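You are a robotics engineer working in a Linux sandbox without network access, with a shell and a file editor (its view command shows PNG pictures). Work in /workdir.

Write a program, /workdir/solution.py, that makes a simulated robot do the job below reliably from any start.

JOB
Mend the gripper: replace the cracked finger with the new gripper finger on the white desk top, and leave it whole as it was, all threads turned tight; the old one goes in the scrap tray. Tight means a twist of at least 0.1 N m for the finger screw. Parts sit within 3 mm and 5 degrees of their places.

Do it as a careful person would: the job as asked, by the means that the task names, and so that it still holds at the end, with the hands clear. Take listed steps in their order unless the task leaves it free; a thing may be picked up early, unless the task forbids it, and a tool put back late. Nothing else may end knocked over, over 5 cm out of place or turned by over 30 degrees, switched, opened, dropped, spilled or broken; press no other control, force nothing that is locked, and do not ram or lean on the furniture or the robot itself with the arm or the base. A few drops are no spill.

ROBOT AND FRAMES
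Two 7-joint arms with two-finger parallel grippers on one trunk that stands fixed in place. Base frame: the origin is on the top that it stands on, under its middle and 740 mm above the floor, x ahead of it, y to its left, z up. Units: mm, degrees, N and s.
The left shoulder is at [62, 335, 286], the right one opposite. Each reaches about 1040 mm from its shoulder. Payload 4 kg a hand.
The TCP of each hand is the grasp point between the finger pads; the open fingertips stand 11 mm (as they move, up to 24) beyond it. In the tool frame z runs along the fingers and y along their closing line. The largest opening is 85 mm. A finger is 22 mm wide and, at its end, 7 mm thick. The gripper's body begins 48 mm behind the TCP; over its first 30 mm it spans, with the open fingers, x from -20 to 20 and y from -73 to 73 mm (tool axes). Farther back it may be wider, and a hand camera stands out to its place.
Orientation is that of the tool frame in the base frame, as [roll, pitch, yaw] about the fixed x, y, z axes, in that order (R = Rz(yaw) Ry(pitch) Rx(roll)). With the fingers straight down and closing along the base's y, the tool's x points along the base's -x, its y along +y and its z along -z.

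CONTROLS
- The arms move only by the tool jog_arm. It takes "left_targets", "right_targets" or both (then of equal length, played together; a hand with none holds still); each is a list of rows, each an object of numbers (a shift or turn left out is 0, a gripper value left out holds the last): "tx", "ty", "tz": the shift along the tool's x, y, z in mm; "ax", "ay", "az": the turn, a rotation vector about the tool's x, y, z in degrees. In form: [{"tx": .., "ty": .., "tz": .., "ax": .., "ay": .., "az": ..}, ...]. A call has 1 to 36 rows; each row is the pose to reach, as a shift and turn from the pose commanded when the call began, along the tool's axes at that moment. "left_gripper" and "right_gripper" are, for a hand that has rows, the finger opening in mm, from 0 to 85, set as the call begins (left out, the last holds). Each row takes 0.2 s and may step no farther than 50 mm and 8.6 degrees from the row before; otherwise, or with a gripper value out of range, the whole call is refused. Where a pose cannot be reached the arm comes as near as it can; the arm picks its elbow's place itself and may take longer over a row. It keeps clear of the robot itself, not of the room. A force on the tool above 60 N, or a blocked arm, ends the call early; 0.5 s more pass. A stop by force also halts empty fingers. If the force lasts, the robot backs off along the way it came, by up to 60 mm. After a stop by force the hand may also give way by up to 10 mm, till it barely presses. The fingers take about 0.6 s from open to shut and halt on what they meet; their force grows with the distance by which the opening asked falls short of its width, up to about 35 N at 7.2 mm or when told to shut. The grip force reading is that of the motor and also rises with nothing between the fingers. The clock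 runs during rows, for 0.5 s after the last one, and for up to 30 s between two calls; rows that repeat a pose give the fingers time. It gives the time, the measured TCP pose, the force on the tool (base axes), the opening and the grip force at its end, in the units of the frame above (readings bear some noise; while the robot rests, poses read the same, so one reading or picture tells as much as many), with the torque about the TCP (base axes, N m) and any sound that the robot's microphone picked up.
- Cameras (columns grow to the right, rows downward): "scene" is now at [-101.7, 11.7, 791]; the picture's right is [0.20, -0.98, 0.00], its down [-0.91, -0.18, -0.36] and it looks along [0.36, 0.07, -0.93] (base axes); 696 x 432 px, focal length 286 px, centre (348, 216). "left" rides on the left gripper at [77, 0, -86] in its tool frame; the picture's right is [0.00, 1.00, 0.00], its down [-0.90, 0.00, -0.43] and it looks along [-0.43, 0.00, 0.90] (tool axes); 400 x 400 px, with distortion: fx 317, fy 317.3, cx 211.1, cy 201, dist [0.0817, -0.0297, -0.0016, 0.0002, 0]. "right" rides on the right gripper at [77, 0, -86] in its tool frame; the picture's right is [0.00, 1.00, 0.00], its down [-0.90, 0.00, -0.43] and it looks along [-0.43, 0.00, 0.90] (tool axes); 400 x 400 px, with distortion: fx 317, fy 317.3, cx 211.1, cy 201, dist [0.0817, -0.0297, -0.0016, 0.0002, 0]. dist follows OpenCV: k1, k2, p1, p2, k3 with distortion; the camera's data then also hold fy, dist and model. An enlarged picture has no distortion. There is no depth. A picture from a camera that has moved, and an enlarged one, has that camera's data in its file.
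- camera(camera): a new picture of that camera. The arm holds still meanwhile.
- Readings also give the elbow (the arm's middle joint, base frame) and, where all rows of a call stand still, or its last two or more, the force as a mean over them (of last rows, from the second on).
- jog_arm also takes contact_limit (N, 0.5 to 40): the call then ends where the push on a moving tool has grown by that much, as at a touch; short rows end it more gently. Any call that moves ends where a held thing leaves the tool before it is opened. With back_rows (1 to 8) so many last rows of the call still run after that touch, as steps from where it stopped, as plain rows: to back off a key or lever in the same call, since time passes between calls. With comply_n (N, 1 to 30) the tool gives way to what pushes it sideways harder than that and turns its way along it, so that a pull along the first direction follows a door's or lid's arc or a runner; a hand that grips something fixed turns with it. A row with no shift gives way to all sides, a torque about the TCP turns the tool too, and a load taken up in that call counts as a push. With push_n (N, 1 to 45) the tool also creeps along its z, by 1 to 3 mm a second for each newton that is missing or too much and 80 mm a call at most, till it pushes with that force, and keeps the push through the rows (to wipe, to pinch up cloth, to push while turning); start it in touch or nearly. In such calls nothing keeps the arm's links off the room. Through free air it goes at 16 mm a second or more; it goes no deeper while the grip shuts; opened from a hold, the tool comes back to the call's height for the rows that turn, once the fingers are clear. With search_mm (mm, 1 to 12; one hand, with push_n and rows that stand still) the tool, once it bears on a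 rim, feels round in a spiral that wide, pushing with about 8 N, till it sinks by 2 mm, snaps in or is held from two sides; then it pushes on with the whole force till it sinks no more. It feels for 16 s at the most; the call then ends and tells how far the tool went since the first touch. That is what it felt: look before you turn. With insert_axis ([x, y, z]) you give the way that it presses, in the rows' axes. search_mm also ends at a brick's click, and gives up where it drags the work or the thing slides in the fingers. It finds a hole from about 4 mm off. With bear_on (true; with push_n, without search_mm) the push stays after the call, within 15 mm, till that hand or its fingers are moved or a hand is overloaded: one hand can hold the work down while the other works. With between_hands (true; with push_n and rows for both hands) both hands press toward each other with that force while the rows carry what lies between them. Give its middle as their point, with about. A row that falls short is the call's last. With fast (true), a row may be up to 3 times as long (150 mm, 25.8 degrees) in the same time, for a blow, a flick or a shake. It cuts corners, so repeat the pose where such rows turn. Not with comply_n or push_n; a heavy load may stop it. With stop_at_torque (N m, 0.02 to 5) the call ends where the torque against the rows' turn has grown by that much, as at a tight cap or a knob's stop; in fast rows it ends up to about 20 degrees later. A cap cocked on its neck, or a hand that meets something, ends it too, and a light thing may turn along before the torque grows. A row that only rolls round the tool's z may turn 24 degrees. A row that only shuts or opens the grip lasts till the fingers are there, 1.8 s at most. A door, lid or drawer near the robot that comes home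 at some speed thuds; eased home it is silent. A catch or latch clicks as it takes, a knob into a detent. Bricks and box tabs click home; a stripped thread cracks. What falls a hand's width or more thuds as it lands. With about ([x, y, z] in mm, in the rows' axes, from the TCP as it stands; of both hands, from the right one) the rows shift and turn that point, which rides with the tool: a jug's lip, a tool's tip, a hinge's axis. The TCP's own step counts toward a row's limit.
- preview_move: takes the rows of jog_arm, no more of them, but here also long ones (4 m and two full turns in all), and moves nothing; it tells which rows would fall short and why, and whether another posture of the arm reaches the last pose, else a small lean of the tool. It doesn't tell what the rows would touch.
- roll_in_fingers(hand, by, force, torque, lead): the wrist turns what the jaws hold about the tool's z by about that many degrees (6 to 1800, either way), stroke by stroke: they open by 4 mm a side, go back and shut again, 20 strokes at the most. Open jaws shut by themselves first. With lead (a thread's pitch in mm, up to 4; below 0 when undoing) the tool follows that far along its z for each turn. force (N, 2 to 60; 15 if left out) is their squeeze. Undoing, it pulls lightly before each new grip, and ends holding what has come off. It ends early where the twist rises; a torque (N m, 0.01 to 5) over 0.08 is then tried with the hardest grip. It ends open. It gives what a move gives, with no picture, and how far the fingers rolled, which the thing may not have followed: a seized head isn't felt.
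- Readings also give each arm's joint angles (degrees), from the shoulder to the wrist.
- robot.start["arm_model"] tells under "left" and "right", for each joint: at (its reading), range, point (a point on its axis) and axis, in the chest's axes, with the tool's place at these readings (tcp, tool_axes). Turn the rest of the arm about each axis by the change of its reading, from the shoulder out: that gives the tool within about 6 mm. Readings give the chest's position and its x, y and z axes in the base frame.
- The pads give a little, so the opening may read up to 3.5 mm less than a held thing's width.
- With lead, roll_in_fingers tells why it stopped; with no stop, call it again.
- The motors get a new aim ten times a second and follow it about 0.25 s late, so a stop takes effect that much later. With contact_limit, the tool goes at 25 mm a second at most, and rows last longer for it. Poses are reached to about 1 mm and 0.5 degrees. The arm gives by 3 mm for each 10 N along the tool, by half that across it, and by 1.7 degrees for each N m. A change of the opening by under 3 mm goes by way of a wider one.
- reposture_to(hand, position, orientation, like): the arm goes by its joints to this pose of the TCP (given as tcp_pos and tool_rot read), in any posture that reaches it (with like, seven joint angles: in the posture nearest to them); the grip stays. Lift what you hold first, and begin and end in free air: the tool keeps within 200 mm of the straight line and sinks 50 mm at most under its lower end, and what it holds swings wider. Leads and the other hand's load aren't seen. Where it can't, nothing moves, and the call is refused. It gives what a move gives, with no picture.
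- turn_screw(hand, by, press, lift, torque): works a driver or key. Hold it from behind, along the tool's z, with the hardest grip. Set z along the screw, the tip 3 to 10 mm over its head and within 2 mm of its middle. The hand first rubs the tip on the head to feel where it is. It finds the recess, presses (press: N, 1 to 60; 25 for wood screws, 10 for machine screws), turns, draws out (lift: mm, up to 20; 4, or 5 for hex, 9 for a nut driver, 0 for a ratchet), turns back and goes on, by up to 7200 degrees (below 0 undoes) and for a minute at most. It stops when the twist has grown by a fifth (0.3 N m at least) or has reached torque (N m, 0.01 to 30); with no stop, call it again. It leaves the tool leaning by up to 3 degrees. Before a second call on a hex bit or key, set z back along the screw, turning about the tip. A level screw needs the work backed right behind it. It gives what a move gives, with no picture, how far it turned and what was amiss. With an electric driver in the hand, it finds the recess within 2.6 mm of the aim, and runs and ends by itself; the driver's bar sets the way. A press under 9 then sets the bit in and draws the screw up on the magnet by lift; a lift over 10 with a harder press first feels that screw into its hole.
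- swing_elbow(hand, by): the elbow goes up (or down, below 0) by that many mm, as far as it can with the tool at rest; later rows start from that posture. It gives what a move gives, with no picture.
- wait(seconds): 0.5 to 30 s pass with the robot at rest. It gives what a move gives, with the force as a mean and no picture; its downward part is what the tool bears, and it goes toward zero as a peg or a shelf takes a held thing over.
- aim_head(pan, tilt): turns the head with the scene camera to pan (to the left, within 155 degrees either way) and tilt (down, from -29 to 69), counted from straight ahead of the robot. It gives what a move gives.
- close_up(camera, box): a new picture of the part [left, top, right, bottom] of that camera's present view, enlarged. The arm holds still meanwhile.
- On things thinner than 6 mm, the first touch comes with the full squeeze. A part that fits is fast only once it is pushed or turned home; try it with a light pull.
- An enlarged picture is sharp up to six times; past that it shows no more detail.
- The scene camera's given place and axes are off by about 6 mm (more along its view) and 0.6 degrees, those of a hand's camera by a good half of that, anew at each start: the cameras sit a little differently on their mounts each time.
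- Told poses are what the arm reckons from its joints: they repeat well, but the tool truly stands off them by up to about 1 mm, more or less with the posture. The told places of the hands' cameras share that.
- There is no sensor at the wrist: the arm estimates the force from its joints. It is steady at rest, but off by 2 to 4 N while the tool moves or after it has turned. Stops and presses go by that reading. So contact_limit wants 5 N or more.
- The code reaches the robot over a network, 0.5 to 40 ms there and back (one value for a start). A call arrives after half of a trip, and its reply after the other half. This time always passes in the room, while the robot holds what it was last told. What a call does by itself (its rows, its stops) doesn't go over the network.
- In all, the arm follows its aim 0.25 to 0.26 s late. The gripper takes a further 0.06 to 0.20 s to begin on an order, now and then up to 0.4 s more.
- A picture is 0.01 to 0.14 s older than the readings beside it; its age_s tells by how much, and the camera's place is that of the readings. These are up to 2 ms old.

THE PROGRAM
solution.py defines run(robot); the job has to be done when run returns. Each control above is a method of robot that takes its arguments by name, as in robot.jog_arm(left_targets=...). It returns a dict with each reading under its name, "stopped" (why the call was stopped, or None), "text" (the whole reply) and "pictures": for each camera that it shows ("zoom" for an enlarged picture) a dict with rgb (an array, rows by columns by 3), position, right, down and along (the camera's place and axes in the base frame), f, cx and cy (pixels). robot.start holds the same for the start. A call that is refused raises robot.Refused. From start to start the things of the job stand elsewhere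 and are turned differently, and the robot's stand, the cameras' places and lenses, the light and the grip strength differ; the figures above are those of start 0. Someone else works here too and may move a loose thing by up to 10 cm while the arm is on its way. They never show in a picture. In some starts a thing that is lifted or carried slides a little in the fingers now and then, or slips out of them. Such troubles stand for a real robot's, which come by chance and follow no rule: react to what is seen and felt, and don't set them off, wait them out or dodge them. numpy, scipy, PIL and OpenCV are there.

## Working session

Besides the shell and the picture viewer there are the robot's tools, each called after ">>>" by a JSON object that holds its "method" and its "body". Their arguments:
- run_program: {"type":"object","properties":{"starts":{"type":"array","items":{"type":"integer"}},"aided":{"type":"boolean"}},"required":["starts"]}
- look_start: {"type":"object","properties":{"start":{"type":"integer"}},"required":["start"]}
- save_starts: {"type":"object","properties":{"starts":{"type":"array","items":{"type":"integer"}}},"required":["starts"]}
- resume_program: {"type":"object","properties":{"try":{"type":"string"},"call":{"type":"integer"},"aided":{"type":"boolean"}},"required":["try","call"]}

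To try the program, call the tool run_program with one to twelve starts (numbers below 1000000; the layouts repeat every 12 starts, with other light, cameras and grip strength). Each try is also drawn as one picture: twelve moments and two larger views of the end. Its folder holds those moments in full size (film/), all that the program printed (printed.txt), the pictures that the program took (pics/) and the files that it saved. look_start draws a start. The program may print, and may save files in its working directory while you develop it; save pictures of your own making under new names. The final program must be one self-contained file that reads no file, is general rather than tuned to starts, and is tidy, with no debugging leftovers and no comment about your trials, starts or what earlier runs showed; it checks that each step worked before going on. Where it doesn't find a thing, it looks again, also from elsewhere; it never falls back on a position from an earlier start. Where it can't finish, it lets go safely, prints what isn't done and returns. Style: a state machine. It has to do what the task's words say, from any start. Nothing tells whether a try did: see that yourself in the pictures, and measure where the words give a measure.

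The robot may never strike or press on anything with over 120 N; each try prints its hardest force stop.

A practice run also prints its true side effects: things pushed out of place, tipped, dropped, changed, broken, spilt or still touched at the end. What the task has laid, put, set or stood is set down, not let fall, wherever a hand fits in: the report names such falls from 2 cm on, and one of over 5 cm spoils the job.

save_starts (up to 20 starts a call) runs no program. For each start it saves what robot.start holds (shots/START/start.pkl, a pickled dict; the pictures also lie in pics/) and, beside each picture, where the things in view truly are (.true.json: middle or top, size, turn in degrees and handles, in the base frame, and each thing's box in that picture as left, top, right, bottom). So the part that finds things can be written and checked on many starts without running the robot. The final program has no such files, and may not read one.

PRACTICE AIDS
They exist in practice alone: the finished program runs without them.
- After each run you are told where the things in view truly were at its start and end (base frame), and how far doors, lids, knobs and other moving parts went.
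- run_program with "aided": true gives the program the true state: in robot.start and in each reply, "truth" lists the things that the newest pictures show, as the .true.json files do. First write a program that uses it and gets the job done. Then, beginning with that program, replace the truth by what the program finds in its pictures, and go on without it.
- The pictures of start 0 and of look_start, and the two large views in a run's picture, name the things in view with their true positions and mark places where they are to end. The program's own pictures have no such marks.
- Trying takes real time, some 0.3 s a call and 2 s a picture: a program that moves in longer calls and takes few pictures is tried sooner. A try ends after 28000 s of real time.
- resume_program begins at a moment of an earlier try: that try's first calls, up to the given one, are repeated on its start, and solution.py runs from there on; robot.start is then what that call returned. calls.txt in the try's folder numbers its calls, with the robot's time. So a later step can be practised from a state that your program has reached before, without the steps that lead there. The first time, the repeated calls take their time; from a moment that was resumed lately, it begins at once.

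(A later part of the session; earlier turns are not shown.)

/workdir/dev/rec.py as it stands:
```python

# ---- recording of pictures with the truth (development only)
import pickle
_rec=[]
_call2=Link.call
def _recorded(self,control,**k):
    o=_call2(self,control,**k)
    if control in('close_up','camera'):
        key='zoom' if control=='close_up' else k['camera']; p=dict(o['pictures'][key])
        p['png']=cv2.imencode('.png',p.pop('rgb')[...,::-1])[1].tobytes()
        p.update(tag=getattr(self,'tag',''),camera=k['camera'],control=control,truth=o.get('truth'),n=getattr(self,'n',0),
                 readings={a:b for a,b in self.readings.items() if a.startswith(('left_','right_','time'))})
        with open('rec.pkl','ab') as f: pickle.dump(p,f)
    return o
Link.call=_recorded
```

```bash
cd /workdir; ls; wc -l src/*.py; cat dev/mk.sh dev/mkdev.sh
```

```text
__pycache__
dev
mont.py
pics
runs
shots
solution.py
src
start0
   146 src/a_geometry.py
   446 src/b_motion.py
   459 src/c_vision.py
    96 src/d_parts.py
   357 src/e_bench.py
   322 src/f_driver.py
   439 src/g_job.py
  2265 total
#!/bin/bash
# usage: mk.sh extra files... ; builds solution.py from all of src + given files
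cd /workdir; cat src/*.py "$@" > solution.py; python3 -m py_compile solution.py
#!/bin/bash
# usage: mkdev.sh [snapshot.pkl|-] [extra files]
cd /workdir; S=$1; shift
echo "" > /tmp/res.py
if [ -n "$S" ] && [ "$S" != "-" ]; then python3 -c "
import base64,zlib;print('RESUME=%r'%base64.b64encode(zlib.compress(open('$S','rb').read())).decode())" > /tmp/res.py; fi
dev/mk.sh dev/dbg.py dev/rec.py dev/snap.py dev/spy.py /tmp/res.py "$@"
```

```bash
cd /workdir; cat src/g_job.py
```

```text
# ---------------------------------------------------------------- the job

TRIES = 8                   # a state is given up when it has come round so often without any progress
CLEAR = 0.2                 # the least clearness at which a hole or a screw's head counts as seen
BOTH = frozenset({0, 1})    # the outer and the inner screw
SCREWING = ("undo_screws", "tighten_screws", "check_screws")
DELIVERIES = {"old finger": "scrap_old_finger", "new finger": "fit_new_finger", "screw": "set_screw"}
PROBES = ((0, 0), (0.9, 0), (-0.9, 0), (0, 0.8), (0, -0.8), (1.8, 0), (-1.8, 0), (2.7, 0), (-2.7, 0))   # about a hole


def foot_views(hand, finger):
    """Poses from which a hand sees both holes of a standing finger."""
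    return [option(hand, [above], hand.busy + distance(hand.pose, above) / 100 + lean / 12, load=NOTHING)
            for azimuth in (-100, -50, 0, 50, 100) for lean in (0, 12)
            for above in [finger @ turn(y=lean) @ downward((9, 0, 112), azimuth)]]


class Job:
    """The state machine. Each state does one step, checks it and returns the name of the next state."""

    def __init__(self, robot):
        self.bench = Bench(robot)
        self.driver = Screwdriver(self.bench)
        self.state = "decide"
        self.visits = Counter()
        self.stages = set()             # how far the work has been at any time
        self.done = {"count_screws"}    # the states whose work is done
        self.undone, self.left = set(), set(BOTH)                       # screws of the old finger
        self.filled, self.tight, self.checked = set(), set(), set()     # screws of the new one

    def run(self):
        while self.state != "done":
            self.visits[self.state] += 1
            try:
                self.state = getattr(self, self.state)()
            except HandNeeded:
                self.state = "pass_driver_back"
            except (Trouble, ArithmeticError, LookupError, ValueError) as trouble:
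                self.state = self.react(trouble)
        left = [work for _, done, work in self.steps() if not done]
        left += ["put the screwdriver back"] if self.driver.astray else []
        print(f"Not done: {'; '.join(left)}." if left else "The gripper is mended.")

    def steps(self):
        """(state, whether its work is done, that work) in their order."""
        bench, done = self.bench, self.done
        scrapped = bench.support("old finger") == "tray" and (not self.left or bench.places["old finger"][2, 2] > 0.99)
        screw_source = "take_screw" if self.left else "take_loose_screw"
        return [("rise", "rise" in done, "raise the hands"),
                ("survey", "survey" in done, "find the things"),
                ("calibrate", "calibrate" in done, "measure the gripper"),
                ("undo_screws", self.undone == BOTH, "undo the screws"),
                ("take_old_finger", scrapped, "put the cracked finger in the scrap tray"),
                ("take_new_finger", bench.support("new finger") == "seat", "fit the new finger"),
                ("align_new_finger", "align_new_finger" in done, "align the new finger"),
                ("count_screws", "count_screws" in done, "see which screws are in"),
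                (screw_source, self.filled == BOTH, "put both screws in the new finger"),
                ("tighten_screws", self.tight == BOTH, "tighten both screws"),
                ("check_screws", self.checked == BOTH, "check that both screws are tight"),
                ("inspect", "inspect" in done, "check the work")]

    def next_step(self):
        bench, driver = self.bench, self.driver
        if any(hand.held and hand.stopover is not None for hand in bench.hands):
            return "stop_over"
        for thing, state in DELIVERIES.items():
            if bench.holder(thing):
                return state
        if bench.lost - {"screw"}:
            return "find_lost"
        state = next((state for state, done, _ in self.steps() if not done), "leave")
        needs_driver = state in SCREWING
        if driver.hand and not driver.from_behind:
            return "pass_driver" if needs_driver else "lay_driver"
        if needs_driver:
            return state if driver.hand else "pick_driver"
        if driver.astray and (state in ("inspect", "leave") or self.visits[state] >= TRIES / 2):
            return "pass_driver_back" if driver.hand else "retrieve_driver"
        return state

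    def decide(self):
        """Chooses the next step by what the hands hold and by what is done."""
        stage = (*(done for _, done, _ in self.steps()), len(self.filled), *np.round(self.driver.heights))
        if stage not in self.stages and not self.visits["give_up"]:
            self.stages.add(stage)
            self.visits.clear()
        state = "give_up" if self.visits["give_up"] else self.next_step()
        state = state if self.visits[state] < TRIES else "give_up"
        return state if self.visits[state] < TRIES else "done"

    def finished(self):
        self.done.add(self.state)
        return "decide"

    # when something has gone wrong

    def react(self, trouble):
        print(f"{self.state}: {trouble}")
        self.driver.upsets += self.state in SCREWING
        if isinstance(trouble, Slip):
            self.bench.mislay(trouble.thing, trouble.where)
            if trouble.thing == "screw":
                self.left = set(BOTH)
        if isinstance(trouble, Missing):
            self.visits[self.state] += TRIES // 3
        return "decide" if self.state == "recover" else "recover"

    def recover(self):
        for hand in sorted(self.bench.hands, key=lambda hand: hand.busy):
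            hand.back_off()
        return "decide"

    def find_lost(self):
        self.bench.search(min(self.bench.lost - {"screw"}))
        return "decide"

    def stop_over(self):
        hand = next(hand for hand in self.bench.hands if hand.held and hand.stopover is not None)
        try:
            self.bench.put(hand, hand.stopover, [hand.held])
        except Blocked:
            self.bench.put_aside(hand)
        return "decide"

    def give_up(self):
        """Puts down what the hands hold, the screwdriver in its place if that can be done."""
        for hand in sorted(self.bench.hands, key=lambda hand: hand.held == "screwdriver"):
            if hand.held == "screwdriver" and hand.stopover is None and self.visits["give_up"] < TRIES / 2:
                return "pass_driver_back" if self.driver.from_behind else "lay_driver"
            if hand.held:
                self.bench.put_aside(hand)
        return self.leave()

    # getting to know the bench

    def rise(self):
        hands = self.bench.hands
        for hand in hands:
            rise = np.clip(hand.home[2, 3] - hand.aim[2, 3], 0, 150)
            with contextlib.suppress(FellShort):
                hand.move(shift(*0.6 * rise * unit((hand.arm.shoulder - hand.aim[:3, 3])[:2]), rise) @ hand.aim)
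        for hand in sorted(hands, key=lambda hand: -abs(hand.pose[1, 3])):
            hand.travel(hand.home, hand.plan([hand.home])[1][0])
        return self.finished()

    def survey(self):
        bench = self.bench
        bench.link.call("aim_head", pan=0, tilt=69)
        panorama = bench.panorama()
        for eye in bench.eyes.values():
            eye.wide()
        for thing in ("seat", "tray", "new finger", "screwdriver"):
            if thing not in bench.places:
                bench.search(thing, panorama)
        bench.room.claim(bench.room.things)
        return self.finished()

    def calibrate(self):
        bench = self.bench
        for hand in sorted(bench.hands, key=lambda hand: norm(bench.places["screwdriver"][:3, 3] - hand.arm.shoulder)):
            if hand not in bench.seats and (not bench.seats or self.visits["calibrate"] < TRIES / 2):
                bench.calibrate(hand)
        if not bench.seats:
            raise Trouble("no hand reaches the cracked finger")
        return self.finished()

    # the screwdriver

    def efforts(self):
        """For each hand, the cost of working the screwdriver with it while the other one does the rest."""
        bench, driver = self.bench, self.driver
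        chores = [] if self.undone == BOTH else [
            list(self.new_finger_ways(bench.places["new finger"])),
            [way for _, place in self.tray_places(bench.places["tray"]) for way in self.screw_ways(place, 1)]]
        efforts = dict.fromkeys(bench.hands, np.inf)
        for hand in bench.seats:
            missed = any(least(way for way in ways if way.hand is not hand) > least(ways) + BUSY for ways in chores)
            way_back = 0.0 if driver.home is None else least(driver.ways_home(hand.other))
            efforts[hand] = least(driver.work_options(hand)) + BUSY * missed + way_back
        return efforts

    def pick_driver(self):
        efforts = self.efforts()
        self.driver.pick_up(lambda hand, _: efforts[hand.other])
        return "decide"

    def retrieve_driver(self):
        """Picks up a fallen screwdriver that is needed no more."""
        driver = self.driver
        passed = {hand: 3 * BUSY + least(driver.ways_home(hand)) for hand in self.bench.hands}
        driver.pick_up(lambda hand, grasp: min(driver.way_home(hand, grasp).cost, passed[hand]))
        return "decide"

    def pass_driver(self):
        self.driver.pass_on()
        return "decide"

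    def pass_driver_back(self):
        self.driver.pass_back()
        return "lay_driver"

    def regrip_driver(self):
        self.driver.pass_back()
        return "pass_driver"

    def lay_driver(self):
        driver = self.driver
        if not np.isfinite(driver.way_home(driver.hand, driver.hand.grasp).cost):
            driver.pass_on()
            driver.pass_back()
        driver.lay_down()
        return "decide"

    def undo_screws(self):
        self.driver.width = None
        for index in sorted(BOTH - self.undone):
            if not self.driver.ready():
                return "regrip_driver"
            self.driver.undo(index)
            self.undone.add(index)
        return "decide"

    def tighten_screws(self):
        self.driver.width = None
        for index, until in ((1, LOOSE - 2), (0, -np.inf), (1, -np.inf)):
            if index not in self.tight and self.driver.heights[index] > until:
                if not self.driver.ready():
                    return "regrip_driver"
                if self.driver.run_in(index, until):
                    self.tight.add(index)
        return "decide"

    def check_screws(self):
        """Tries both screws once more, with the tip measured anew."""
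        self.driver.width = None
        for index in sorted(BOTH - self.checked):
            if not self.driver.ready():
                return "regrip_driver"
            self.driver.run_in(index, -np.inf)
            self.checked.add(index)
        return "decide"

    # the fingers

    def way_to_seat(self, hand, thing, grasp):
        """How a hand puts the new finger on its seat, or a screw in the next hole, the inner one first.

        A screw that is held askew may go in somewhat tilted."""
        place = self.bench.seats[hand]
        if thing == "screw":
            place = place @ SCREW_PLACES[max(BOTH - self.filled, default=1)]
        tilts = (0, 7, 15, 22) if thing == "screw" and grasp.pose[2, 2] > -0.95 else (0,)
        return min((dearer(way_down(hand, place @ turn(y=-tilt), grasp, ["seat"]), (tilt / 9) ** 2) for tilt in tilts),
                   key=lambda way: way.cost)

    def transfers(self, thing, pose, grasps, near=None):
        """The ways to take up a part that also serve to put it in its place on the gripper."""
        for pick in self.bench.picks(thing, pose, grasps, near):
            if pick.hand in self.bench.seats:
                there = self.way_to_seat(pick.hand, thing, pick.detail)
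                yield dearer(pick, there.cost + np.nan_to_num(np.abs(there.joints[0] - pick.joints[-1]).max()) / 70)

    def new_finger_ways(self, pose):
        return self.transfers("new finger", pose, UPRIGHT_GRASPS)

    def screw_ways(self, finger, index):
        return self.transfers("screw", finger @ SCREW_PLACES[index], STANDING_PINCHES, ["old finger"])

    def tray_places(self, tray):
        """(cost of fetching its screws, pose) of the ways for the old finger to stand in the tray."""
        places = [level((*tray[:2, 3], TRAY_FLOOR), yaw) for yaw in range(0, 360, 30)]
        return [(least(self.screw_ways(place, 1)), place) for place in places]

    def view_foot(self, hand, finger):
        best = cheapest(foot_views(hand, finger), "a place to look at the finger from")
        hand.go(best.poses[0], best.joints)
        return self.bench.view(hand, apply(finger, HOLES.mean(0) + (0, 0, 4)), 30)

    def sight_screws(self, hand, finger):
        """The places of the loose screws in a standing finger, by their holes."""
        view = self.view_foot(hand, finger)
        heads, clearness = find_circles(view, finger, HOLES + (0, 0, STANDING + HEAD_RIM), HEAD_WIDTH, 6)
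        return {index: heads[index] - (0, 0, HEAD_RIM) for index in BOTH
                if clearness[index] > CLEAR and shows_steel(view, heads[index])}

    def take_old_finger(self):
        bench = self.bench
        places, mounted = self.tray_places(bench.places["tray"]), bench.support("old finger") == "seat"

        @functools.lru_cache(None)
        def sequel(hand, grasp):
            return min(cost + way_down(hand, place, grasp, ["old finger"]).cost for cost, place in places)

        def onward(pose):
            picks = bench.picks("old finger", pose, UPRIGHT_GRASPS, ["seat"] if mounted else None)
            return [dearer(pick, sequel(pick.hand, pick.detail)) for pick in picks
                    if pick.hand in bench.seats or not mounted]

        hand = bench.fetch("old finger", onward)
        at = hand.aim
        if mounted and hand.press(raised(at, 14), 12) > 4:
            hand.move(at, step=3)
            hand.release()
            self.undone.clear()
            raise Trouble("a screw still holds the cracked finger")
        hand.lift()
        return "decide"

    def scrap_old_finger(self):
        bench, hand = self.bench, self.bench.holder("old finger")

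        def options(tray):
            for (cost, place), aside in itertools.product(self.tray_places(tray), (-115, 115)):
                at = place @ hand.grasp.pose
                poses = [at @ shift(35, aside, -240), raised(at, 140), at, at @ shift(z=-LOOK_BACK)]
                yield option(hand, poses, cost + distance(hand.pose, poses[0]) / 200, place,
                             load=NOTHING, near=["old finger"])

        best = bench.approach("tray", options)
        place = level((*bench.places["tray"][:2, 3], TRAY_FLOOR), heading(best.detail[:3, 0]))
        for height in (140, 80):
            hand.move(raised(place @ hand.grasp.pose, height))
        bench.put(hand, place, ["old finger"])
        return "decide"

    def take_new_finger(self):
        self.bench.fetch("new finger", self.new_finger_ways).lift()
        return "decide"

    def fit_new_finger(self):
        hand = self.bench.holder("new finger")
        self.bench.put(hand, self.bench.seats[hand], ["seat"])
        return "decide"

    def align_new_finger(self):
        """Shifts the new finger until its holes lie over the threads."""
        bench = self.bench
        looks = {hand: least(foot_views(hand, seat)) for hand, seat in bench.seats.items()}
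        best = with_free_hand([dearer(self.way_to_seat(hand, "new finger", grasp), grasp.penalty + looks[hand])
                               for hand in bench.seats for grasp in UPRIGHT_GRASPS], "the new finger")
        hand, grasp, seat, finger = best.hand, best.detail, bench.seats[best.hand], bench.places["new finger"]
        for tolerance in (0.6, 0.6, 0.7, 0.7, 0.8, 0.8):
            holes, clearness = find_circles(self.view_foot(hand, finger), finger, HOLES, HOLE_WIDTH, 5)
            if clearness.min() < CLEAR:
                bench.mislay("new finger")
                raise Trouble("the new finger's holes are not to be seen")
            if norm(holes - apply(seat, HOLES)).max() < tolerance:
                return self.finished()
            finger = level(holes.mean(0), heading(holes[0] - holes[1])) @ frame(-HOLES.mean(0))
            hand.travel(raised(finger @ grasp.pose, 40), best.joints[0])
            hand.move(finger @ grasp.pose @ shift(z=-28), grasp.opening)
            hand.move(finger @ grasp.pose, step=14)
            hand.take("new finger", grasp)
            seated, finger = seat @ inverse(finger) @ hand.pose, seat
            hand.move(raised(seated, 2))
            hand.press(raised(seated, -1.5), 10)
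            hand.release()
            bench.note("new finger", seat)
            hand.move(raised(hand.aim, 40))
        raise Trouble("the new finger does not come to lie over the threads")

    # the screws

    def take_screw(self):
        """Pinches a screw out of the old finger, if one is still there."""
        bench, index = self.bench, max(self.left)
        best = bench.approach("old finger", lambda pose: self.screw_ways(pose, index))
        hand, grasp, finger = best.hand, best.detail, bench.places["old finger"]
        screws = self.sight_screws(hand, finger)
        self.left = set(screws)
        if index in screws:
            at = level(screws[index], heading(finger[:3, 0])) @ grasp.pose
            hand.travel(raised(at, 80), best.joints[2])
            hand.move(raised(at, 16))
            hand.move(at, step=6)
            hand.take("screw", grasp)
            hand.grasp = Grasp(grasp.pose @ shift(x=difference(at, hand.pose)[0][0]), grasp.width)
            self.left.remove(index)
            hand.lift()
        return "decide"

    def take_loose_screw(self):
        """Picks up a screw that has fallen; if there is none, the old finger gets another look."""
        bench = self.bench
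        try:
            if "screw" not in bench.places or "screw" in bench.lost:
                bench.search("screw")
            bench.fetch("screw", lambda pose: self.transfers("screw", pose, CORNER_PINCHES)).lift()
        except Missing:
            bench.mislay("screw")
            self.left = set(BOTH)
            self.done.discard("count_screws")
            raise
        return "decide"

    def set_screw(self):
        hand = self.bench.holder("screw")
        there = cheapest([self.way_to_seat(hand, "screw", hand.grasp)], "the new finger")
        self.done.discard("count_screws")
        hand.go(there.poses[0], there.joints)
        at = there.poses[1]
        above = frame((at @ inverse(hand.grasp.pose))[:3, 2] * (SHANK, SHANK, 0)) @ at      # with its tip over the hole
        hand.move(raised(above, 14), step=25)
        for along, across in PROBES:
            aim = at @ shift(along, across)
            hand.move(raised(above @ shift(along, across), FOOT + 2.5))
            if hand.press(raised(between(above, at, 0.2) @ shift(along, across), FOOT - 3), 9) < 1.4:
                break
        else:
            raise Trouble("the screw does not find its hole")
        hand.press(raised(aim, -2), 9)
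        hand.move(hand.pose)
        hand.release()
        self.bench.mislay("screw")
        hand.move(raised(aim, 90))
        return "decide"

    def count_screws(self):
        seats = self.bench.seats
        hand = with_free_hand([view for hand in seats for view in foot_views(hand, seats[hand])], "the new finger").hand
        self.filled = set(self.sight_screws(hand, seats[hand]))
        self.driver.heights = [LOOSE, LOOSE]
        return self.finished()

    # the end

    def inspect(self):
        self.bench.search("old finger")
        return self.finished()

    def leave(self):
        self.bench.park_both()
        return "done"


def run(robot):
    Job(robot).run()
```

```bash
cd /workdir; cat src/f_driver.py
```

```text
# ---------------------------------------------------------------- the screwdriver
# One hand picks it up by the neck and passes it to the other, which holds it from behind.

TIP_AT_PALM = (0.0, 0.0, 156.0)     # the tip in the tool frame when the rear end touches the palm
COLLAR_AT, COLLAR_RIM = 49.0, 12.0  # the green collar's front edge: its place along the tool, and its radius
BLACK_END = 0.8                     # seen from the hand, the tip seems to end so much too early
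STROKE = 49.0                       # half of a stroke: a quarter turn and the bit's play
PRESS = 2.6                         # the bit is aimed so far below where it rests
SEATED, LOOSE = 0.8, 5.3            # the tip's height over the foot in a seated and in a loose screw
NUDGES = np.vstack([(0, 0), rings((1.6, 3), 60)[:, :2]])     # where the bit is tried in turn, about its aim
TWIST = 0.35                        # N m at which tightening stops


class Screwdriver:
    """Fetching, using and putting back the screwdriver."""

    def __init__(self, bench):
        self.bench = bench
        self.home = None            # where it was first picked up and has to lie in the end
        self.tip = np.array(TIP_AT_PALM)
        self.collar = 0.0           # how far the collar stands off the tool's axis, along the pads
        self.width = None           # the jaws' opening when the tip was last measured
        self.upsets = 0             # how often the work has had to stop with the present grip
        self.sight = None           # the camera's line to the black tip, in the tool frame
        self.azimuth = None         # the middle of the strokes
        self.place = None           # where the axis of the screw being turned meets the foot
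        self.entry = np.zeros(2)    # how far from there the recess takes the tip as a stroke begins
        self.entries = []           # the same for each stroke since the screw was last looked at
        self.heights = [SEATED, SEATED]     # of the tip over the foot, in each screw

    @property
    def hand(self):
        return self.bench.holder("screwdriver")

    @property
    def from_behind(self):
        return self.hand.grasp.pose[0, 2] > 0.9

    @property
    def astray(self):
        """Whether it has yet to be put back."""
        if self.home is None or self.hand or "screwdriver" in self.bench.lost:
            return self.home is not None
        middle = shift(x=DRIVER_LENGTH / 2)
        offset, spin = difference(self.home @ middle, self.bench.places["screwdriver"] @ middle)
        return norm(offset) > 30 or norm(spin) > 18

    @property
    def bit(self):
        """The frame at the tip, z along the shaft, in the tool frame."""
        collar = (self.collar, self.tip[1] * COLLAR_AT / self.tip[2], COLLAR_AT)
        return frame(self.tip) @ turn(*np.degrees(np.cross((0, 0, 1), unit(self.tip - collar))))

    @property
    def well_held(self):
        """Whether the handle lies about straight and central between the pads."""
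        at_pads = apply(self.bit, (0, 0, -self.tip[2]))
        return norm(self.tip[:2]) < 11 and abs(at_pads[0]) < 6.5 and self.hand.opening < HANDLE_WIDTH + 1

    @property
    def rear_grasp(self):
        return Grasp(shift(x=DRIVER_LENGTH) @ turn(y=90) @ inverse(self.bit), HANDLE_WIDTH)

    def upright(self, point, azimuth):
        """The tool pose that holds the screwdriver plumb with its tip at the point."""
        return downward(point, azimuth) @ inverse(self.bit)

    # from the desk to the working hand and back

    def work_options(self, hand):
        seat = self.bench.seats[hand]
        outward, load = heading(seat[:3, 0]), load_of("screwdriver", self.rear_grasp)
        for aside in range(-140, 141, 20):
            azimuth = outward + aside
            poses = [self.upright(apply(seat, (9, 0, 90)), outward + np.clip(aside, -100, 100))]
            poses += [self.upright(apply(seat, hole + (0, 0, rise)), azimuth + swing)
                      for hole, rise in zip(HOLES, (30, 0)) for swing in (-STROKE, STROKE)]
            yield option(hand, poses, abs(aside) / 200, azimuth, opening=HANDLE_WIDTH, load=load, near=["seat"])

    def way_home(self, hand, grasp):
        return dearer(way_down(hand, self.home, grasp, ["screwdriver"]), grasp.penalty)

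    def ways_home(self, hand):
        return [self.way_home(hand, grasp) for grasp in NECK_GRASPS]

    def meeting(self, picker, grasp):
        """Where the two hands can both hold it, as low and as near to the middle of the work as may be.

        The pads that hold it from behind lie under and over it, so that its weight cannot swing it between them."""
        worker, room, behind = picker.other, self.bench.room, self.rear_grasp
        spots = [((max(look_up(room.remote, (x, y)) + 40, 0) / 45) ** 2 + abs(y) / 150 + z / 70, (x, y, z))
                 for x in range(200, 500, 50) for y in (-80, 0, 80) for z in (260, 320, 380, 440)]
        toward = heading(picker.arm.shoulder - worker.arm.shoulder)
        load, best = load_of("screwdriver", grasp), (np.inf,)
        for remoteness, spot in sorted(spots):
            if remoteness + 1.5 > best[0]:
                break
            for aside, dip, roll in itertools.product((-30, 0, 30), (25, 40, 55), (-25, 0, 25)):
                pose = level(spot, toward + aside) @ turn(y=dip) @ turn(x=roll) @ shift(x=-60)
                at = pose @ grasp.pose
                neck = option(picker, [at @ shift(z=-70), at], remoteness, opening=grasp.opening, load=load)
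                for quarter in range(4 if neck.cost < best[0] else 0):
                    at = pose @ turn(x=90 * quarter) @ behind.pose
                    rear = option(worker, [at @ shift(z=-90), at], 10 * abs(at[2, 0]),
                                  opening=behind.opening, load=NOTHING)
                    if neck.cost + rear.cost < best[0]:
                        others = picker.body(neck.joints, grasp.opening, NOTHING)
                        if worker.clearance(rear.joints, worker.tool_balls(behind.opening, NOTHING), others).min() > 3:
                            best = (neck.cost + rear.cost, neck, rear)
        if not np.isfinite(best[0]):
            raise Trouble("the hands cannot meet to pass the screwdriver")
        return best[1:]

    def pick_up(self, sequel):
        """Lifts it by the neck, shunning cramped postures; sequel gives the cost of what follows a hand's grasp."""
        hand = self.bench.fetch("screwdriver", lambda pose: [
            dearer(pick, 2 * max(pick.cost - 6, 0) + sequel(pick.hand, pick.detail))
            for pick in self.bench.picks("screwdriver", pose, NECK_GRASPS)])
        if self.home is None:
            self.home = self.bench.places["screwdriver"]
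        hand.lift()

    def pass_on(self):
        """From the hand at its neck to the other one, which takes it from behind."""
        picker, worker = self.hand, self.hand.other
        self.tip, self.collar, self.upsets = np.array(TIP_AT_PALM), 0.0, 0
        neck, rear = self.meeting(picker, picker.grasp)
        picker.go(neck.poses[1], neck.joints[1:])
        worker.release(self.rear_grasp.opening)
        worker.travel(rear.poses[0], rear.joints[0])
        worker.move(rear.poses[1] @ shift(z=-60))
        if worker.press(rear.poses[1] @ shift(z=-10), 9) > 4:
            worker.move(rear.poses[0])
            self.bench.put_aside(picker)
            raise Trouble("the screwdriver's handle did not enter the jaws")
        worker.touch(rear.poses[1] @ shift(z=12), 6, 1.5)
        worker.take("screwdriver", self.rear_grasp)
        picker.release()
        picker.move(neck.poses[0])

    def pass_back(self):
        worker, picker = self.hand, self.hand.other
        grasp = cheapest(self.ways_home(picker), "the screwdriver's place").detail
        neck, rear = self.meeting(picker, grasp)
        worker.go(rear.poses[1], rear.joints[1:])
        picker.release(grasp.opening)
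        picker.travel(neck.poses[0], neck.joints[0])
        picker.move(neck.poses[1] @ shift(z=-40))
        if picker.press(neck.poses[1], 9) > 5 or not picker.shut_on("screwdriver", grasp):
            picker.move(neck.poses[0])
            self.bench.put_aside(worker)
            raise Trouble("the screwdriver's neck did not enter the jaws")
        worker.release()
        worker.move(rear.poses[0])

    def lay_down(self):
        hand = self.hand
        self.bench.put(hand, self.home, ["screwdriver"])
        if not self.bench.look(hand, "screwdriver"):
            self.bench.mislay("screwdriver")

    # at the screws

    def set_length(self, length):
        origin, ray = self.sight
        black = origin + ray * (length - BLACK_END - origin[2]) / ray[2]
        self.tip = black + BLACK_END * unit(black)

    def sight_tip(self, hover):
        """Looks at the tip over bare desk until two views agree; returns the camera's line to it, or None."""
        hand, views, last = self.hand, [], None
        offsets = sorted(itertools.product(range(-180, 181, 45), repeat=2), key=norm)
        for spot in (shift(*offset) @ hover.poses[0] for offset in offsets):
            tip, camera = apply(spot, [self.tip, self.bench.eyes[hand].mount[:3, 3]])
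            behind = np.linspace(tip, tip + (tip - camera) * tip[2] / (camera - tip)[2], 20)
            cluttered = gap_to_boxes(behind, self.bench.room.boxes()).min() < 12
            if cluttered or hand.plan([hand.aim, spot])[0] > hover.cost + 4:
                continue
            hand.move(spot)
            views.append(self.bench.view(hand, apply(hand.pose, self.tip), 28))
            pixel = find_bit(views, views[-1].pixel_size(tip))
            if pixel is not None and last is not None and norm(pixel - last) < 2:
                return apply(inverse(hand.pose), views[-1].pose[:3, 3]), views[-1].ray(pixel) @ hand.pose[:3, :3]
            if len(views) == 6:
                break
            last = pixel
        return None

    def sight_collar(self):
        """How far the collar stands off the tool's axis toward the camera, or None."""
        hand = self.hand
        view = self.bench.view(hand, apply(hand.pose, (COLLAR_RIM, 0, COLLAR_AT)), 30)
        greens = view.mask("green")
        rows = np.nonzero(greens.sum(1) * view.pixel_size(apply(hand.pose, (0, 0, COLLAR_AT))) > 4)[0]
        if len(rows) == 0:
            return None
        origin = apply(inverse(hand.pose), view.pose[:3, 3])
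        ray = view.ray((np.nonzero(greens[rows[0]])[0].mean(), rows[0])) @ hand.pose[:3, :3]
        return origin[0] + ray[0] * (COLLAR_AT - origin[2]) / ray[2] - COLLAR_RIM

    def measure(self):
        """Finds the tip in the hand, by sight and by a touch on the finger's foot; tells whether the grip will do."""
        hand = self.hand
        best = cheapest(self.work_options(hand), "the screws")
        self.azimuth, self.entry = best.detail, np.zeros(2)
        hand.go(best.poses[0], best.joints)
        self.sight, collar, self.width = self.sight_tip(best), self.sight_collar(), hand.opening
        self.collar = self.collar if collar is None else collar
        if self.sight is None or collar is None:
            return False
        self.set_length(self.tip[2])
        if not self.well_held or self.upsets >= 3:
            return False
        foot = apply(self.bench.seats[hand], (9, 7, FOOT))
        hand.move(self.upright(foot + (0, 0, 82), self.azimuth))
        hand.move(self.upright(foot + (0, 0, 14), self.azimuth))
        touched = hand.feel(self.upright(foot - (0, 0, 12), self.azimuth))
        length = self.tip[2] + apply(hand.pose, self.tip)[2] - foot[2]
        self.draw_out()
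        if not touched or abs(length - TIP_AT_PALM[2]) > 14:
            raise Trouble("the screwdriver's tip did not meet the foot")
        self.set_length(length)
        return True

    def ready(self):
        """Measures the tip unless the grip has stayed as it was since the last time; tells whether the grip will do."""
        return self.width is not None and abs(self.hand.opening - self.width) < 0.7 or self.measure()

    def aim_at(self, index):
        """Finds a screw's place by looking at it with the tip right above it."""
        hand = self.hand
        seat = self.bench.seats[hand]
        outward = heading(seat[:3, 0])
        rim = np.array([0, 0, HEAD_RIM + self.heights[index] - SEATED])
        head = HOLES[index] + rim
        hand.move(raised(hand.aim, max(seat[2, 3] + 40 - apply(hand.aim, self.tip)[2], 0)))
        azimuth = outward + np.clip(wrap(self.azimuth - outward), -100, 100)
        hand.move(self.upright(apply(seat, head + (0, 0, 32)), azimuth))
        places, clearness = find_circles(self.bench.view(hand, apply(seat, head), 20), seat, [head], HEAD_WIDTH, 3)
        if clearness[0] < 0.25:
            raise Trouble("a screw's head is not where it should be")
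        self.place, self.entries = places[0] - rim, []

    def over_screw(self, rise, swing):
        return self.upright(self.place + (0, 0, rise), self.azimuth + swing)

    def tip_offset(self, pose):
        return apply(pose, self.tip) - self.place

    def straighten_arm(self):
        """Brings the elbow back where the strokes have let it wander toward something."""
        hand, pose = self.hand, raised(self.hand.aim, 30)
        postures = hand.plan([pose], near=["seat"])[1]
        now, planned = (hand.elbow_room(joints) for joints in (hand.joints, postures[0]))
        if now < min(60, planned - 15):
            hand.move(pose)
            hand.reposture(pose, postures[0])

    def set_in(self, height, swing):
        """Lifts the bit, turns it back to this angle and sets it into the recess, feeling round if it misses."""
        hand = self.hand
        now = wrap(heading(hand.aim[:3, 0]) - self.azimuth)
        poses = hand.line(self.over_screw(height + 5, now), 12)
        poses += [shift(*self.entry) @ self.over_screw(height + 5.5, angle)
                  for angle in np.linspace(now, swing, int(abs(now - swing) / 8.3) + 2)]
        for nudge in NUDGES:
            stopped = hand.play(poses)
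            aside = shift(*self.entry + nudge - 0.8 * (self.tip_offset(hand.pose) - self.tip_offset(hand.aim))[:2])
            if stopped or hand.play([aside @ self.over_screw(height + rise, swing) for rise in (1, -PRESS)]):
                raise Trouble("the screwdriver met something on its way into the screw")
            reached = self.tip_offset(hand.pose)
            if reached[2] < height - 1.5:
                break
            if reached[2] < height + 2.1:
                self.entry = self.entry + 0.7 * (reached[:2] - self.entry)
                self.entries.append(self.entry)
                if norm(self.entry) > 3.5 or norm(self.entry - self.entries[:3][-1]) > 2.2:
                    raise Trouble("the screwdriver has shifted in the jaws")
                return
            poses = [raised(hand.aim, PRESS + 5.5), poses[-1]]
        raise Trouble("the screwdriver does not find the recess")

    def stroke(self, index, way, twist):
        """A quarter turn of a screw (way 1 undoes, -1 tightens); tells whether the turn was stopped."""
        hand, height = self.hand, self.heights[index]
        self.straighten_arm()
        self.set_in(height, -way * STROKE)
        turning = [self.over_screw(height - PRESS, way * angle) for angle in np.linspace(-STROKE, STROKE, 13)[1:]]
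        stopped = hand.play(turning, stop_at_torque=twist)
        reached = self.tip_offset(hand.pose)[2]
        if abs(reached - height) > 1.8:
            raise Trouble("the screwdriver has left the recess")
        self.heights[index] = np.clip(reached, SEATED - 0.6, LOOSE + 0.6)
        return stopped is not None

    def draw_out(self):
        self.hand.move(raised(self.hand.pose, 30))

    def undo(self, index):
        """Turns a screw out until it rises no more; where a nearly free one binds, it is not forced."""
        self.aim_at(index)
        history = []
        while len(history) < 6 or np.mean(history[-3:]) - np.mean(history[-6:-3]) > 0.25 or history[-1] < LOOSE - 1:
            if len(history) > 10 and history[-1] - history[-10] < 0.5:
                raise Trouble("the screw does not come up")
            self.stroke(index, 1, TWIST if self.heights[index] > LOOSE - 2 else 4 * TWIST)
            history.append(self.heights[index])
        self.draw_out()

    def run_in(self, index, until):
        """Turns a screw in until the tip is down to that height, or until it is tight; tells whether it is."""
        self.aim_at(index)
        history, stops = [], 0
        while stops < 2 and self.heights[index] > until:
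            if len(history) > 10 and history[-10] - history[-1] < 0.5:
                raise Trouble("the screw does not go in")
            stops += self.stroke(index, -1, TWIST) and self.heights[index] < SEATED + 0.8
            history.append(self.heights[index])
        self.draw_out()
        return stops == 2
```

```bash
cd /workdir; cat src/e_bench.py
```

```text
# ---------------------------------------------------------------- the bench: finding, fetching and putting things

SURE = 0.85                 # the least score at which a thing counts as found
LOOK_BACK = 130.0           # a hand looks at a part from so far before its grasp
DESK_CORNERS = [(x, y, 0) for x in (-90, 700) for y in (-520, 520)]
Option = namedtuple("Option", "cost hand poses joints detail stopover", defaults=[None])


def option(hand, poses, penalty=0.0, detail=None, **circumstances):
    cost, joints = hand.plan(poses, **circumstances)
    return Option(cost + penalty, hand, poses, joints, detail)


def dearer(way, by):
    return way._replace(cost=way.cost + by)


def least(options):
    return min((each.cost for each in options), default=np.inf)


def cheapest(options, purpose):
    best = min(options, key=lambda each: each.cost, default=None)
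    if best is None or not np.isfinite(best.cost):
        raise Blocked(f"no arm can reach {purpose}")
    return best


def with_free_hand(options, purpose):
    best = cheapest(options, purpose)
    if best.hand.held:
        raise HandNeeded
    return best


def way_down(hand, place, grasp, near):
    """How a hand puts a part in a place: down from above, then back along its fingers."""
    at = place @ grasp.pose
    poses = [raised(at, 80), at, at @ shift(z=-LOOK_BACK)]
    return option(hand, poses, 0.0, grasp, opening=grasp.opening, load=NOTHING, near=near)


def is_propped(thing, pose):
    """Whether it is the screwdriver and leans on something."""
    return thing == "screwdriver" and apply(pose, [(CAP, 0, -5), (NECK, 0, 0)])[:, 2].max() > 21


def has_stayed(thing, before, now):
    """Whether a plan for the earlier pose still serves; how the tray is turned does not matter."""
    return norm((before - now)[:3, 3]) < 25 if thing == "tray" else distance(before, now) < 30


def ground_under(finger):
    """The height of what a finger with this pose rests on."""
    return round(apply(finger, np.vstack(FINGER))[:, 2].min())


class Bench:
    """The two hands, the cameras and what is known of the things on the desk."""

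    def __init__(self, robot):
        self.link, self.room = Link(robot), Room()
        self.hands = left, right = [Hand(name, self.link, self.room) for name in ("left", "right")]
        left.other, right.other = right, left
        self.head = Eye("scene", self.link)
        self.eyes = {hand: Eye(hand.name, self.link, hand.pose) for hand in self.hands}
        self.places = {}            # thing -> its pose when last seen
        self.lost = set()           # things that are there no more
        self.misses = []            # points where a closer look did not bear out what was seen
        self.bare = self.room.bare  # the newest map of the bare desk
        self.seats = {}             # calibrated hand -> the cracked finger's seat as that hand reckons it

    def note(self, thing, pose):
        self.places[thing] = pose
        self.lost.discard(thing)
        if "finger" not in thing or self.support(thing) != "seat":
            self.room.things[thing] = [(pose @ frame(middle), half) for middle, half in BOXES[thing]]
            self.room.claim([thing], 15)
        if thing == "seat":
            self.room.middle = apply(pose, BOXES["seat"][0][0])

    def mislay(self, thing, where=None):
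        self.lost.add(thing)
        self.room.things.pop(thing, None)
        if where is not None:
            self.places[thing] = frame(where)

    def holder(self, thing):
        return next((hand for hand in self.hands if hand.held == thing), None)

    def support(self, finger):
        """What a finger rests on, as far as is known."""
        if finger not in self.places or finger in self.lost or self.holder(finger):
            return None
        return {TRAY_FLOOR: "tray", POCKET_FLOOR: "seat"}.get(ground_under(self.places[finger]), "desk")

    def park_both(self):
        for hand in sorted(self.hands, key=lambda hand: -hand.pose[2, 3]):
            hand.park(hand.other.body())

    # looking

    def view(self, hand, point, half):
        return self.eyes[hand].close(hand.pose, point, half)

    def panorama(self):
        view = self.head.panorama(DESK_CORNERS)
        self.bare = find_bare(view)
        self.room.bare = np.maximum(self.room.bare, self.bare)
        return view

    def overlook(self, point, earlier=()):
        """Brings a hand's camera high over the point, well away from those of earlier views; returns the hand."""
        def sameness(hand, pose):
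            camera = apply(pose, self.eyes[hand].mount[:3, 3])
            return sum(max(0.0, 6 - norm(camera - view.pose[:3, 3]) / 25) for view in earlier)

        options = [option(hand, [pose], hand.busy + 3 * (hand not in self.seats) + sameness(hand, pose)
                          + distance(hand.pose, pose) / 300 + norm(aside) / 150)
                   for hand in self.hands for azimuth in range(0, 360, 45)
                   for aside in ((0, 0, 0), (0, -100, 0), (0, 100, 0), (120, 0, 0), (240, 0, 0))
                   for pose in [level((*point[:2], 480 if hand.held else 360), azimuth) @ downward(aside, 0)]]
        best = cheapest(options, "a place to look from")
        best.hand.go(best.poses[0], best.joints)
        return best.hand

    def candidates(self, thing, view):
        """(score, pose) of what looks like the thing, best first."""
        room = self.room
        if "finger" in thing:
            found = find_loose_fingers(view, "tan" if thing == "old finger" else "orange", self.places["seat"])
        elif thing == "screw":
            found = [(score + 0.04 * (look_up(room.bare, pose[:3, 3]) > 12), pose) for score, pose in find_screws(view)
                     if gap_to_boxes(pose[:3, 3], room.boxes(but=["screw", "tray"])) > 7]
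        else:
            found = {"seat": find_mounts, "tray": find_trays, "screwdriver": find_drivers}[thing](view)
        found = [(score - 0.07 * any(norm(pose[:3, 3] - miss) < 30 for miss in self.misses), pose)
                 for score, pose in found if not self.seats or thing == "screwdriver" or room.knows(pose[:3, 3])]
        last = self.places[thing][:3, 3] if thing in self.places else np.full(3, 1e4)
        return sorted(found, key=lambda each: -each[0] - 0.03 * (norm(each[1][:3, 3] - last) < 30))

    def spot(self, thing, view, hand=None):
        """Notes the thing's pose if the view shows it clearly; given the hand that looks, enlarges what is doubtful."""
        found = self.candidates(thing, view)
        if thing == "screwdriver" and thing in self.lost:
            return bool(found) and self.size_up(apply(found[0][1], (NECK, 0, 0)))
        if found and found[0][0] > SURE:
            self.note(thing, found[0][1])
            return True
        return hand is not None and thing in PARTS and any(
            self.spot(thing, self.close_view(hand, thing, pose)) for score, pose in found[:4] if score > 0.5)

    def close_view(self, hand, thing, pose):
        return self.view(hand, middle_of(thing, pose), 14 + np.ptp(PARTS[thing].balls[:, :3], axis=0).max())

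    def look(self, hand, thing):
        return self.spot(thing, self.eyes[hand].wide(), hand)

    def size_up(self, point):
        """Looks at a fallen screwdriver from three sides, since it may lean on something."""
        views = []
        for _ in range(3):
            views.append(self.eyes[self.overlook(point, views)].wide())
            greens = [middle for _, middle in views[-1].blobs(views[-1].mask("green"), 60, 60, 4000, whole=False)]
            point = np.mean(greens, axis=0) if greens else point
        score, pose = fit_driver(views)
        if score < 0.7:
            return False
        lying = level(apply(pose, (NECK, 0, 0)) * (1, 1, 0), heading(pose[:3, 0])) @ PARTS["screwdriver"].rests[0]
        self.note("screwdriver", pose if is_propped("screwdriver", pose) else lying)
        return True

    def search(self, thing, panorama=None):
        """Looks for the thing with the head's camera, then with the hands' from ever farther afield."""
        if panorama is None:
            self.park_both()
            panorama = self.panorama()
        if self.spot(thing, panorama) or any(self.look(hand, thing) for hand in self.hands):
            return
        middle = self.places.get(thing, self.places.get("seat", shift(250)))[:2, 3]
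        grid = sorted(itertools.product((100, 320, 540), (-440, -220, 0, 220, 440)), key=lambda at: norm(at - middle))
        doubtful = [pose[:2, 3] for score, pose in self.candidates(thing, panorama)[:2] if score > 0.5]
        for point in doubtful[:1] + [middle] + doubtful[1:] + grid:
            try:
                hand = self.overlook(point)
            except Blocked:
                continue
            view = self.eyes[hand].wide()
            self.room.bare = np.maximum(self.room.bare, find_bare(view))
            if self.spot(thing, view, hand):
                return
        raise Missing(f"the {thing} is nowhere to be seen")

    def calibrate(self, hand):
        """Finds the errors of the hand's camera by looking at the cracked finger's screws from all round."""
        seat = self.places["seat"]
        heads = HOLES + (0, 0, HEAD_RIM)
        stops = []
        for azimuth, heights in zip((-100, -50, 0, 50, 100), itertools.cycle([(100, 130), (176, 140)])):
            options = [option(hand, [seat @ downward((9, 0, height), azimuth + aside)], rank + abs(aside) / 15,
                              opening=85)
                       for rank, height in enumerate(heights) for aside in (0, -15, 15)]
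            best = min(options, key=lambda each: each.cost)
            if best.cost < 5:
                stops.append(best)
        if len(stops) < 4:
            return
        if norm(stops[0].joints - hand.joints) > norm(stops[-1].joints - hand.joints):
            stops.reverse()
        first = raised(stops[0].poses[0], 40)
        hand.go(first, np.vstack([hand.plan([first] + stops[0].poses)[1]] + [stop.joints for stop in stops]))
        found = find_fingers(self.view(hand, apply(seat, (0, 0, 20)), 75), "tan", POCKET_FLOOR, FINGER_RESTS[:1])
        score, seen = max(found, key=lambda each: each[0], default=(0, None))
        if score < 0.8 or distance(seen, seat) > 40:
            self.search("seat")
            raise Trouble("the cracked finger is not where it seemed to be")
        over = seen @ inverse(seat)
        sightings = []
        for stop in stops:
            try:
                hand.travel(over @ stop.poses[0], stop.joints[0])
            except Blocked:
                continue
            view = self.view(hand, apply(seen, heads.mean(0)), 30)
            places, clearness = find_circles(view, seen, heads, HEAD_WIDTH, 14)
            if clearness.min() > 0.3:
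                sightings.append((view, view.pixels(places)))
        if len(sightings) < 3:
            raise Trouble("the cracked finger's screws cannot be made out")
        seen = adjust(sightings, seen)[1]
        sightings = [(view, view.pixels(find_circles(view, seen, heads, HEAD_WIDTH, 2)[0])) for view, _ in sightings]
        correction, seen, misfit = adjust(sightings, seen)
        if misfit > 0.7:
            raise Trouble(f"the views of the {hand.name} camera do not agree")
        if not self.seats:          # the head's camera errs alike for all that it has seen
            for thing in self.places:
                self.note(thing, frame((seen - seat)[:3, 3]) @ self.places[thing])
        self.eyes[hand].correction, self.seats[hand] = correction, seen
        for thing in ("seat", "old finger"):
            self.note(thing, seen)

    # fetching and putting

    def picks(self, thing, pose, grasps, near=None):
        """The ways to take up a part that has this pose; each begins with a pose to look from."""
        for hand, grasp in itertools.product(self.hands, grasps):
            if grasp.fits(pose):
                way = way_down(hand, pose, grasp, near or [thing])
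                if np.isfinite(way.cost):
                    yield Option(way.cost + grasp.penalty + hand.busy, hand, way.poses[::-1], way.joints[::-1], grasp)

    def free_spots(self, point):
        """Some free points of the desk, near the work and near this point."""
        bare = GROUND[::4, ::4][self.bare[::4, ::4] > 45]
        spots = []
        for spot in bare[np.argsort(norm(bare - point) + 2 * np.maximum(look_up(self.room.remote, bare), 0))]:
            if all(norm(spot - other) > 65 for other in spots) and gap_to_boxes(spot, self.room.boxes()) > 42:
                spots.append(spot)
            if len(spots) == 12:
                break
        return spots

    def has_room(self, thing, place):
        balls = moved_balls(place, PARTS[thing].balls)
        gaps = np.minimum(look_up(self.bare, balls), gap_to_boxes(balls[:, :3], self.room.boxes(but=[thing])) - 10)
        return (gaps - balls[:, 3]).min() > 5

    def stopovers(self, thing, pose, onward):
        """The ways to put a part elsewhere on the desk, so that onward has a way from there, or soon will."""
        part = PARTS[thing]
        picks = sorted(self.picks(thing, pose, part.grasps), key=lambda pick: pick.cost)[:50]
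        wanted, lying = part.rests[0], max(part.rests, key=lambda rest: rest[2, :3] @ pose[2, :3])
        righting = [grasp for grasp in part.grasps if grasp.fits(wanted)]
        prospects = [(wanted, lambda place: least(onward(place)))]
        if lying is not wanted:
            prospects += [(part.tipped, lambda place: 40),
                          (lying, lambda place: 20 + least(self.picks(thing, place, righting)))]
        spots = self.free_spots(middle_of(thing, pose))
        for spot, yaw, (rest, prospect) in itertools.product(spots, range(0, 360, 45), prospects):
            place = level(spot, yaw) @ rest
            ways = [dearer(pick, way_down(pick.hand, place, pick.detail, [thing]).cost)
                    for pick in picks if pick.detail.fits(place)] if self.has_room(thing, place) else []
            if np.isfinite(least(ways)):
                best = cheapest(ways, "the desk")._replace(stopover=place)
                yield dearer(best, prospect(place) + distance(pose, place) / 150)

    def approach(self, thing, options_for):
        """Brings a hand over the thing, looking again until it lies where the plan has it.

        options_for gives the ways to deal with the thing at a pose; each begins with a pose to look from."""
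        for attempt in range(6):
            planned = self.places[thing]
            options = list(options_for(planned))
            if attempt == 0 and not np.isfinite(least(options)) and not is_propped(thing, planned):
                self.look(self.overlook(planned[:3, 3]), thing)
                continue
            best = (cheapest if thing == "tray" else with_free_hand)(options, f"the {thing}")
            best.hand.go(best.poses[0], best.joints)
            if not best.hand.held:
                best.hand.release(best.detail.opening)
            if is_propped(thing, planned):
                return best
            if not self.look(best.hand, thing):
                best.hand.shunned.append(best.poses[0])
                self.misses.append(planned[:3, 3])
                self.search(thing)
            elif has_stayed(thing, planned, self.places[thing]):
                return best
        raise Trouble(f"the {thing} does not stay where it was seen")

    def fetch(self, thing, onward):
        """Grips a part: for its goal if onward has a way there, else for a stopover. Returns the hand."""
        def options(pose):
            direct = [] if is_propped(thing, pose) else list(onward(pose))
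            return direct if np.isfinite(least(direct)) else self.stopovers(thing, pose, onward)

        best = self.approach(thing, options)
        hand, grasp, seen = best.hand, best.detail, self.places[thing]
        hand.move(seen @ grasp.pose @ shift(z=-70))
        if is_propped(thing, seen):
            self.mislay(thing)
        elif self.spot(thing, self.close_view(hand, thing, seen)) and distance(seen, self.places[thing]) > 15:
            raise Trouble(f"the {thing} is not quite where it seemed to be")
        at = self.places[thing] @ grasp.pose
        hand.move(at @ shift(z=-32))
        if hand.feel(at @ shift(z=10 * is_propped(thing, seen)), 4.0) and difference(hand.pose, at)[0][2] > 8:
            hand.shunned.append(best.poses[0])
            raise Trouble(f"something is in the way of the {thing}")
        hand.take(thing, grasp, best.stopover)
        self.lost.discard(thing)
        self.room.things.pop(thing, None)
        return hand

    def put(self, hand, place, near):
        """Sets the held part down in a place, and draws the hand back to look from."""
        thing, best = hand.held, cheapest([way_down(hand, place, hand.grasp, near)], f"a place for the {hand.held}")
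        if distance(hand.aim, best.poses[0]) > 5:
            hand.go(best.poses[0], best.joints)
        hand.set_down(best.poses[1])
        self.note(thing, place)
        hand.move(best.poses[2])

    def put_aside(self, hand):
        """Lowers whatever the hand holds onto a free spot, as flat as it can, and lets it go."""
        options = []
        for spot, azimuth, lean in itertools.product(self.free_spots(hand.pose[:3, 3]), range(0, 360, 60), (0, 30, 60)):
            pose = turn(z=azimuth) @ turn(y=lean) @ turn(x=180)
            load = moved_balls(pose, hand.load)
            at = frame(spot - (*load[:, :2].mean(0), (load[:, 2] - load[:, 3]).min())) @ pose
            options.append(option(hand, [raised(at, 80), at], moved_balls(at, hand.load)[:, 2].mean() / 10))
        thing, best = hand.held, cheapest(options, "a free spot")
        hand.go(best.poses[0], best.joints)
        hand.set_down(raised(best.poses[1], -5))
        self.mislay(thing, hand.pose[:3, 3])
        hand.move(best.poses[0], step=25)
```

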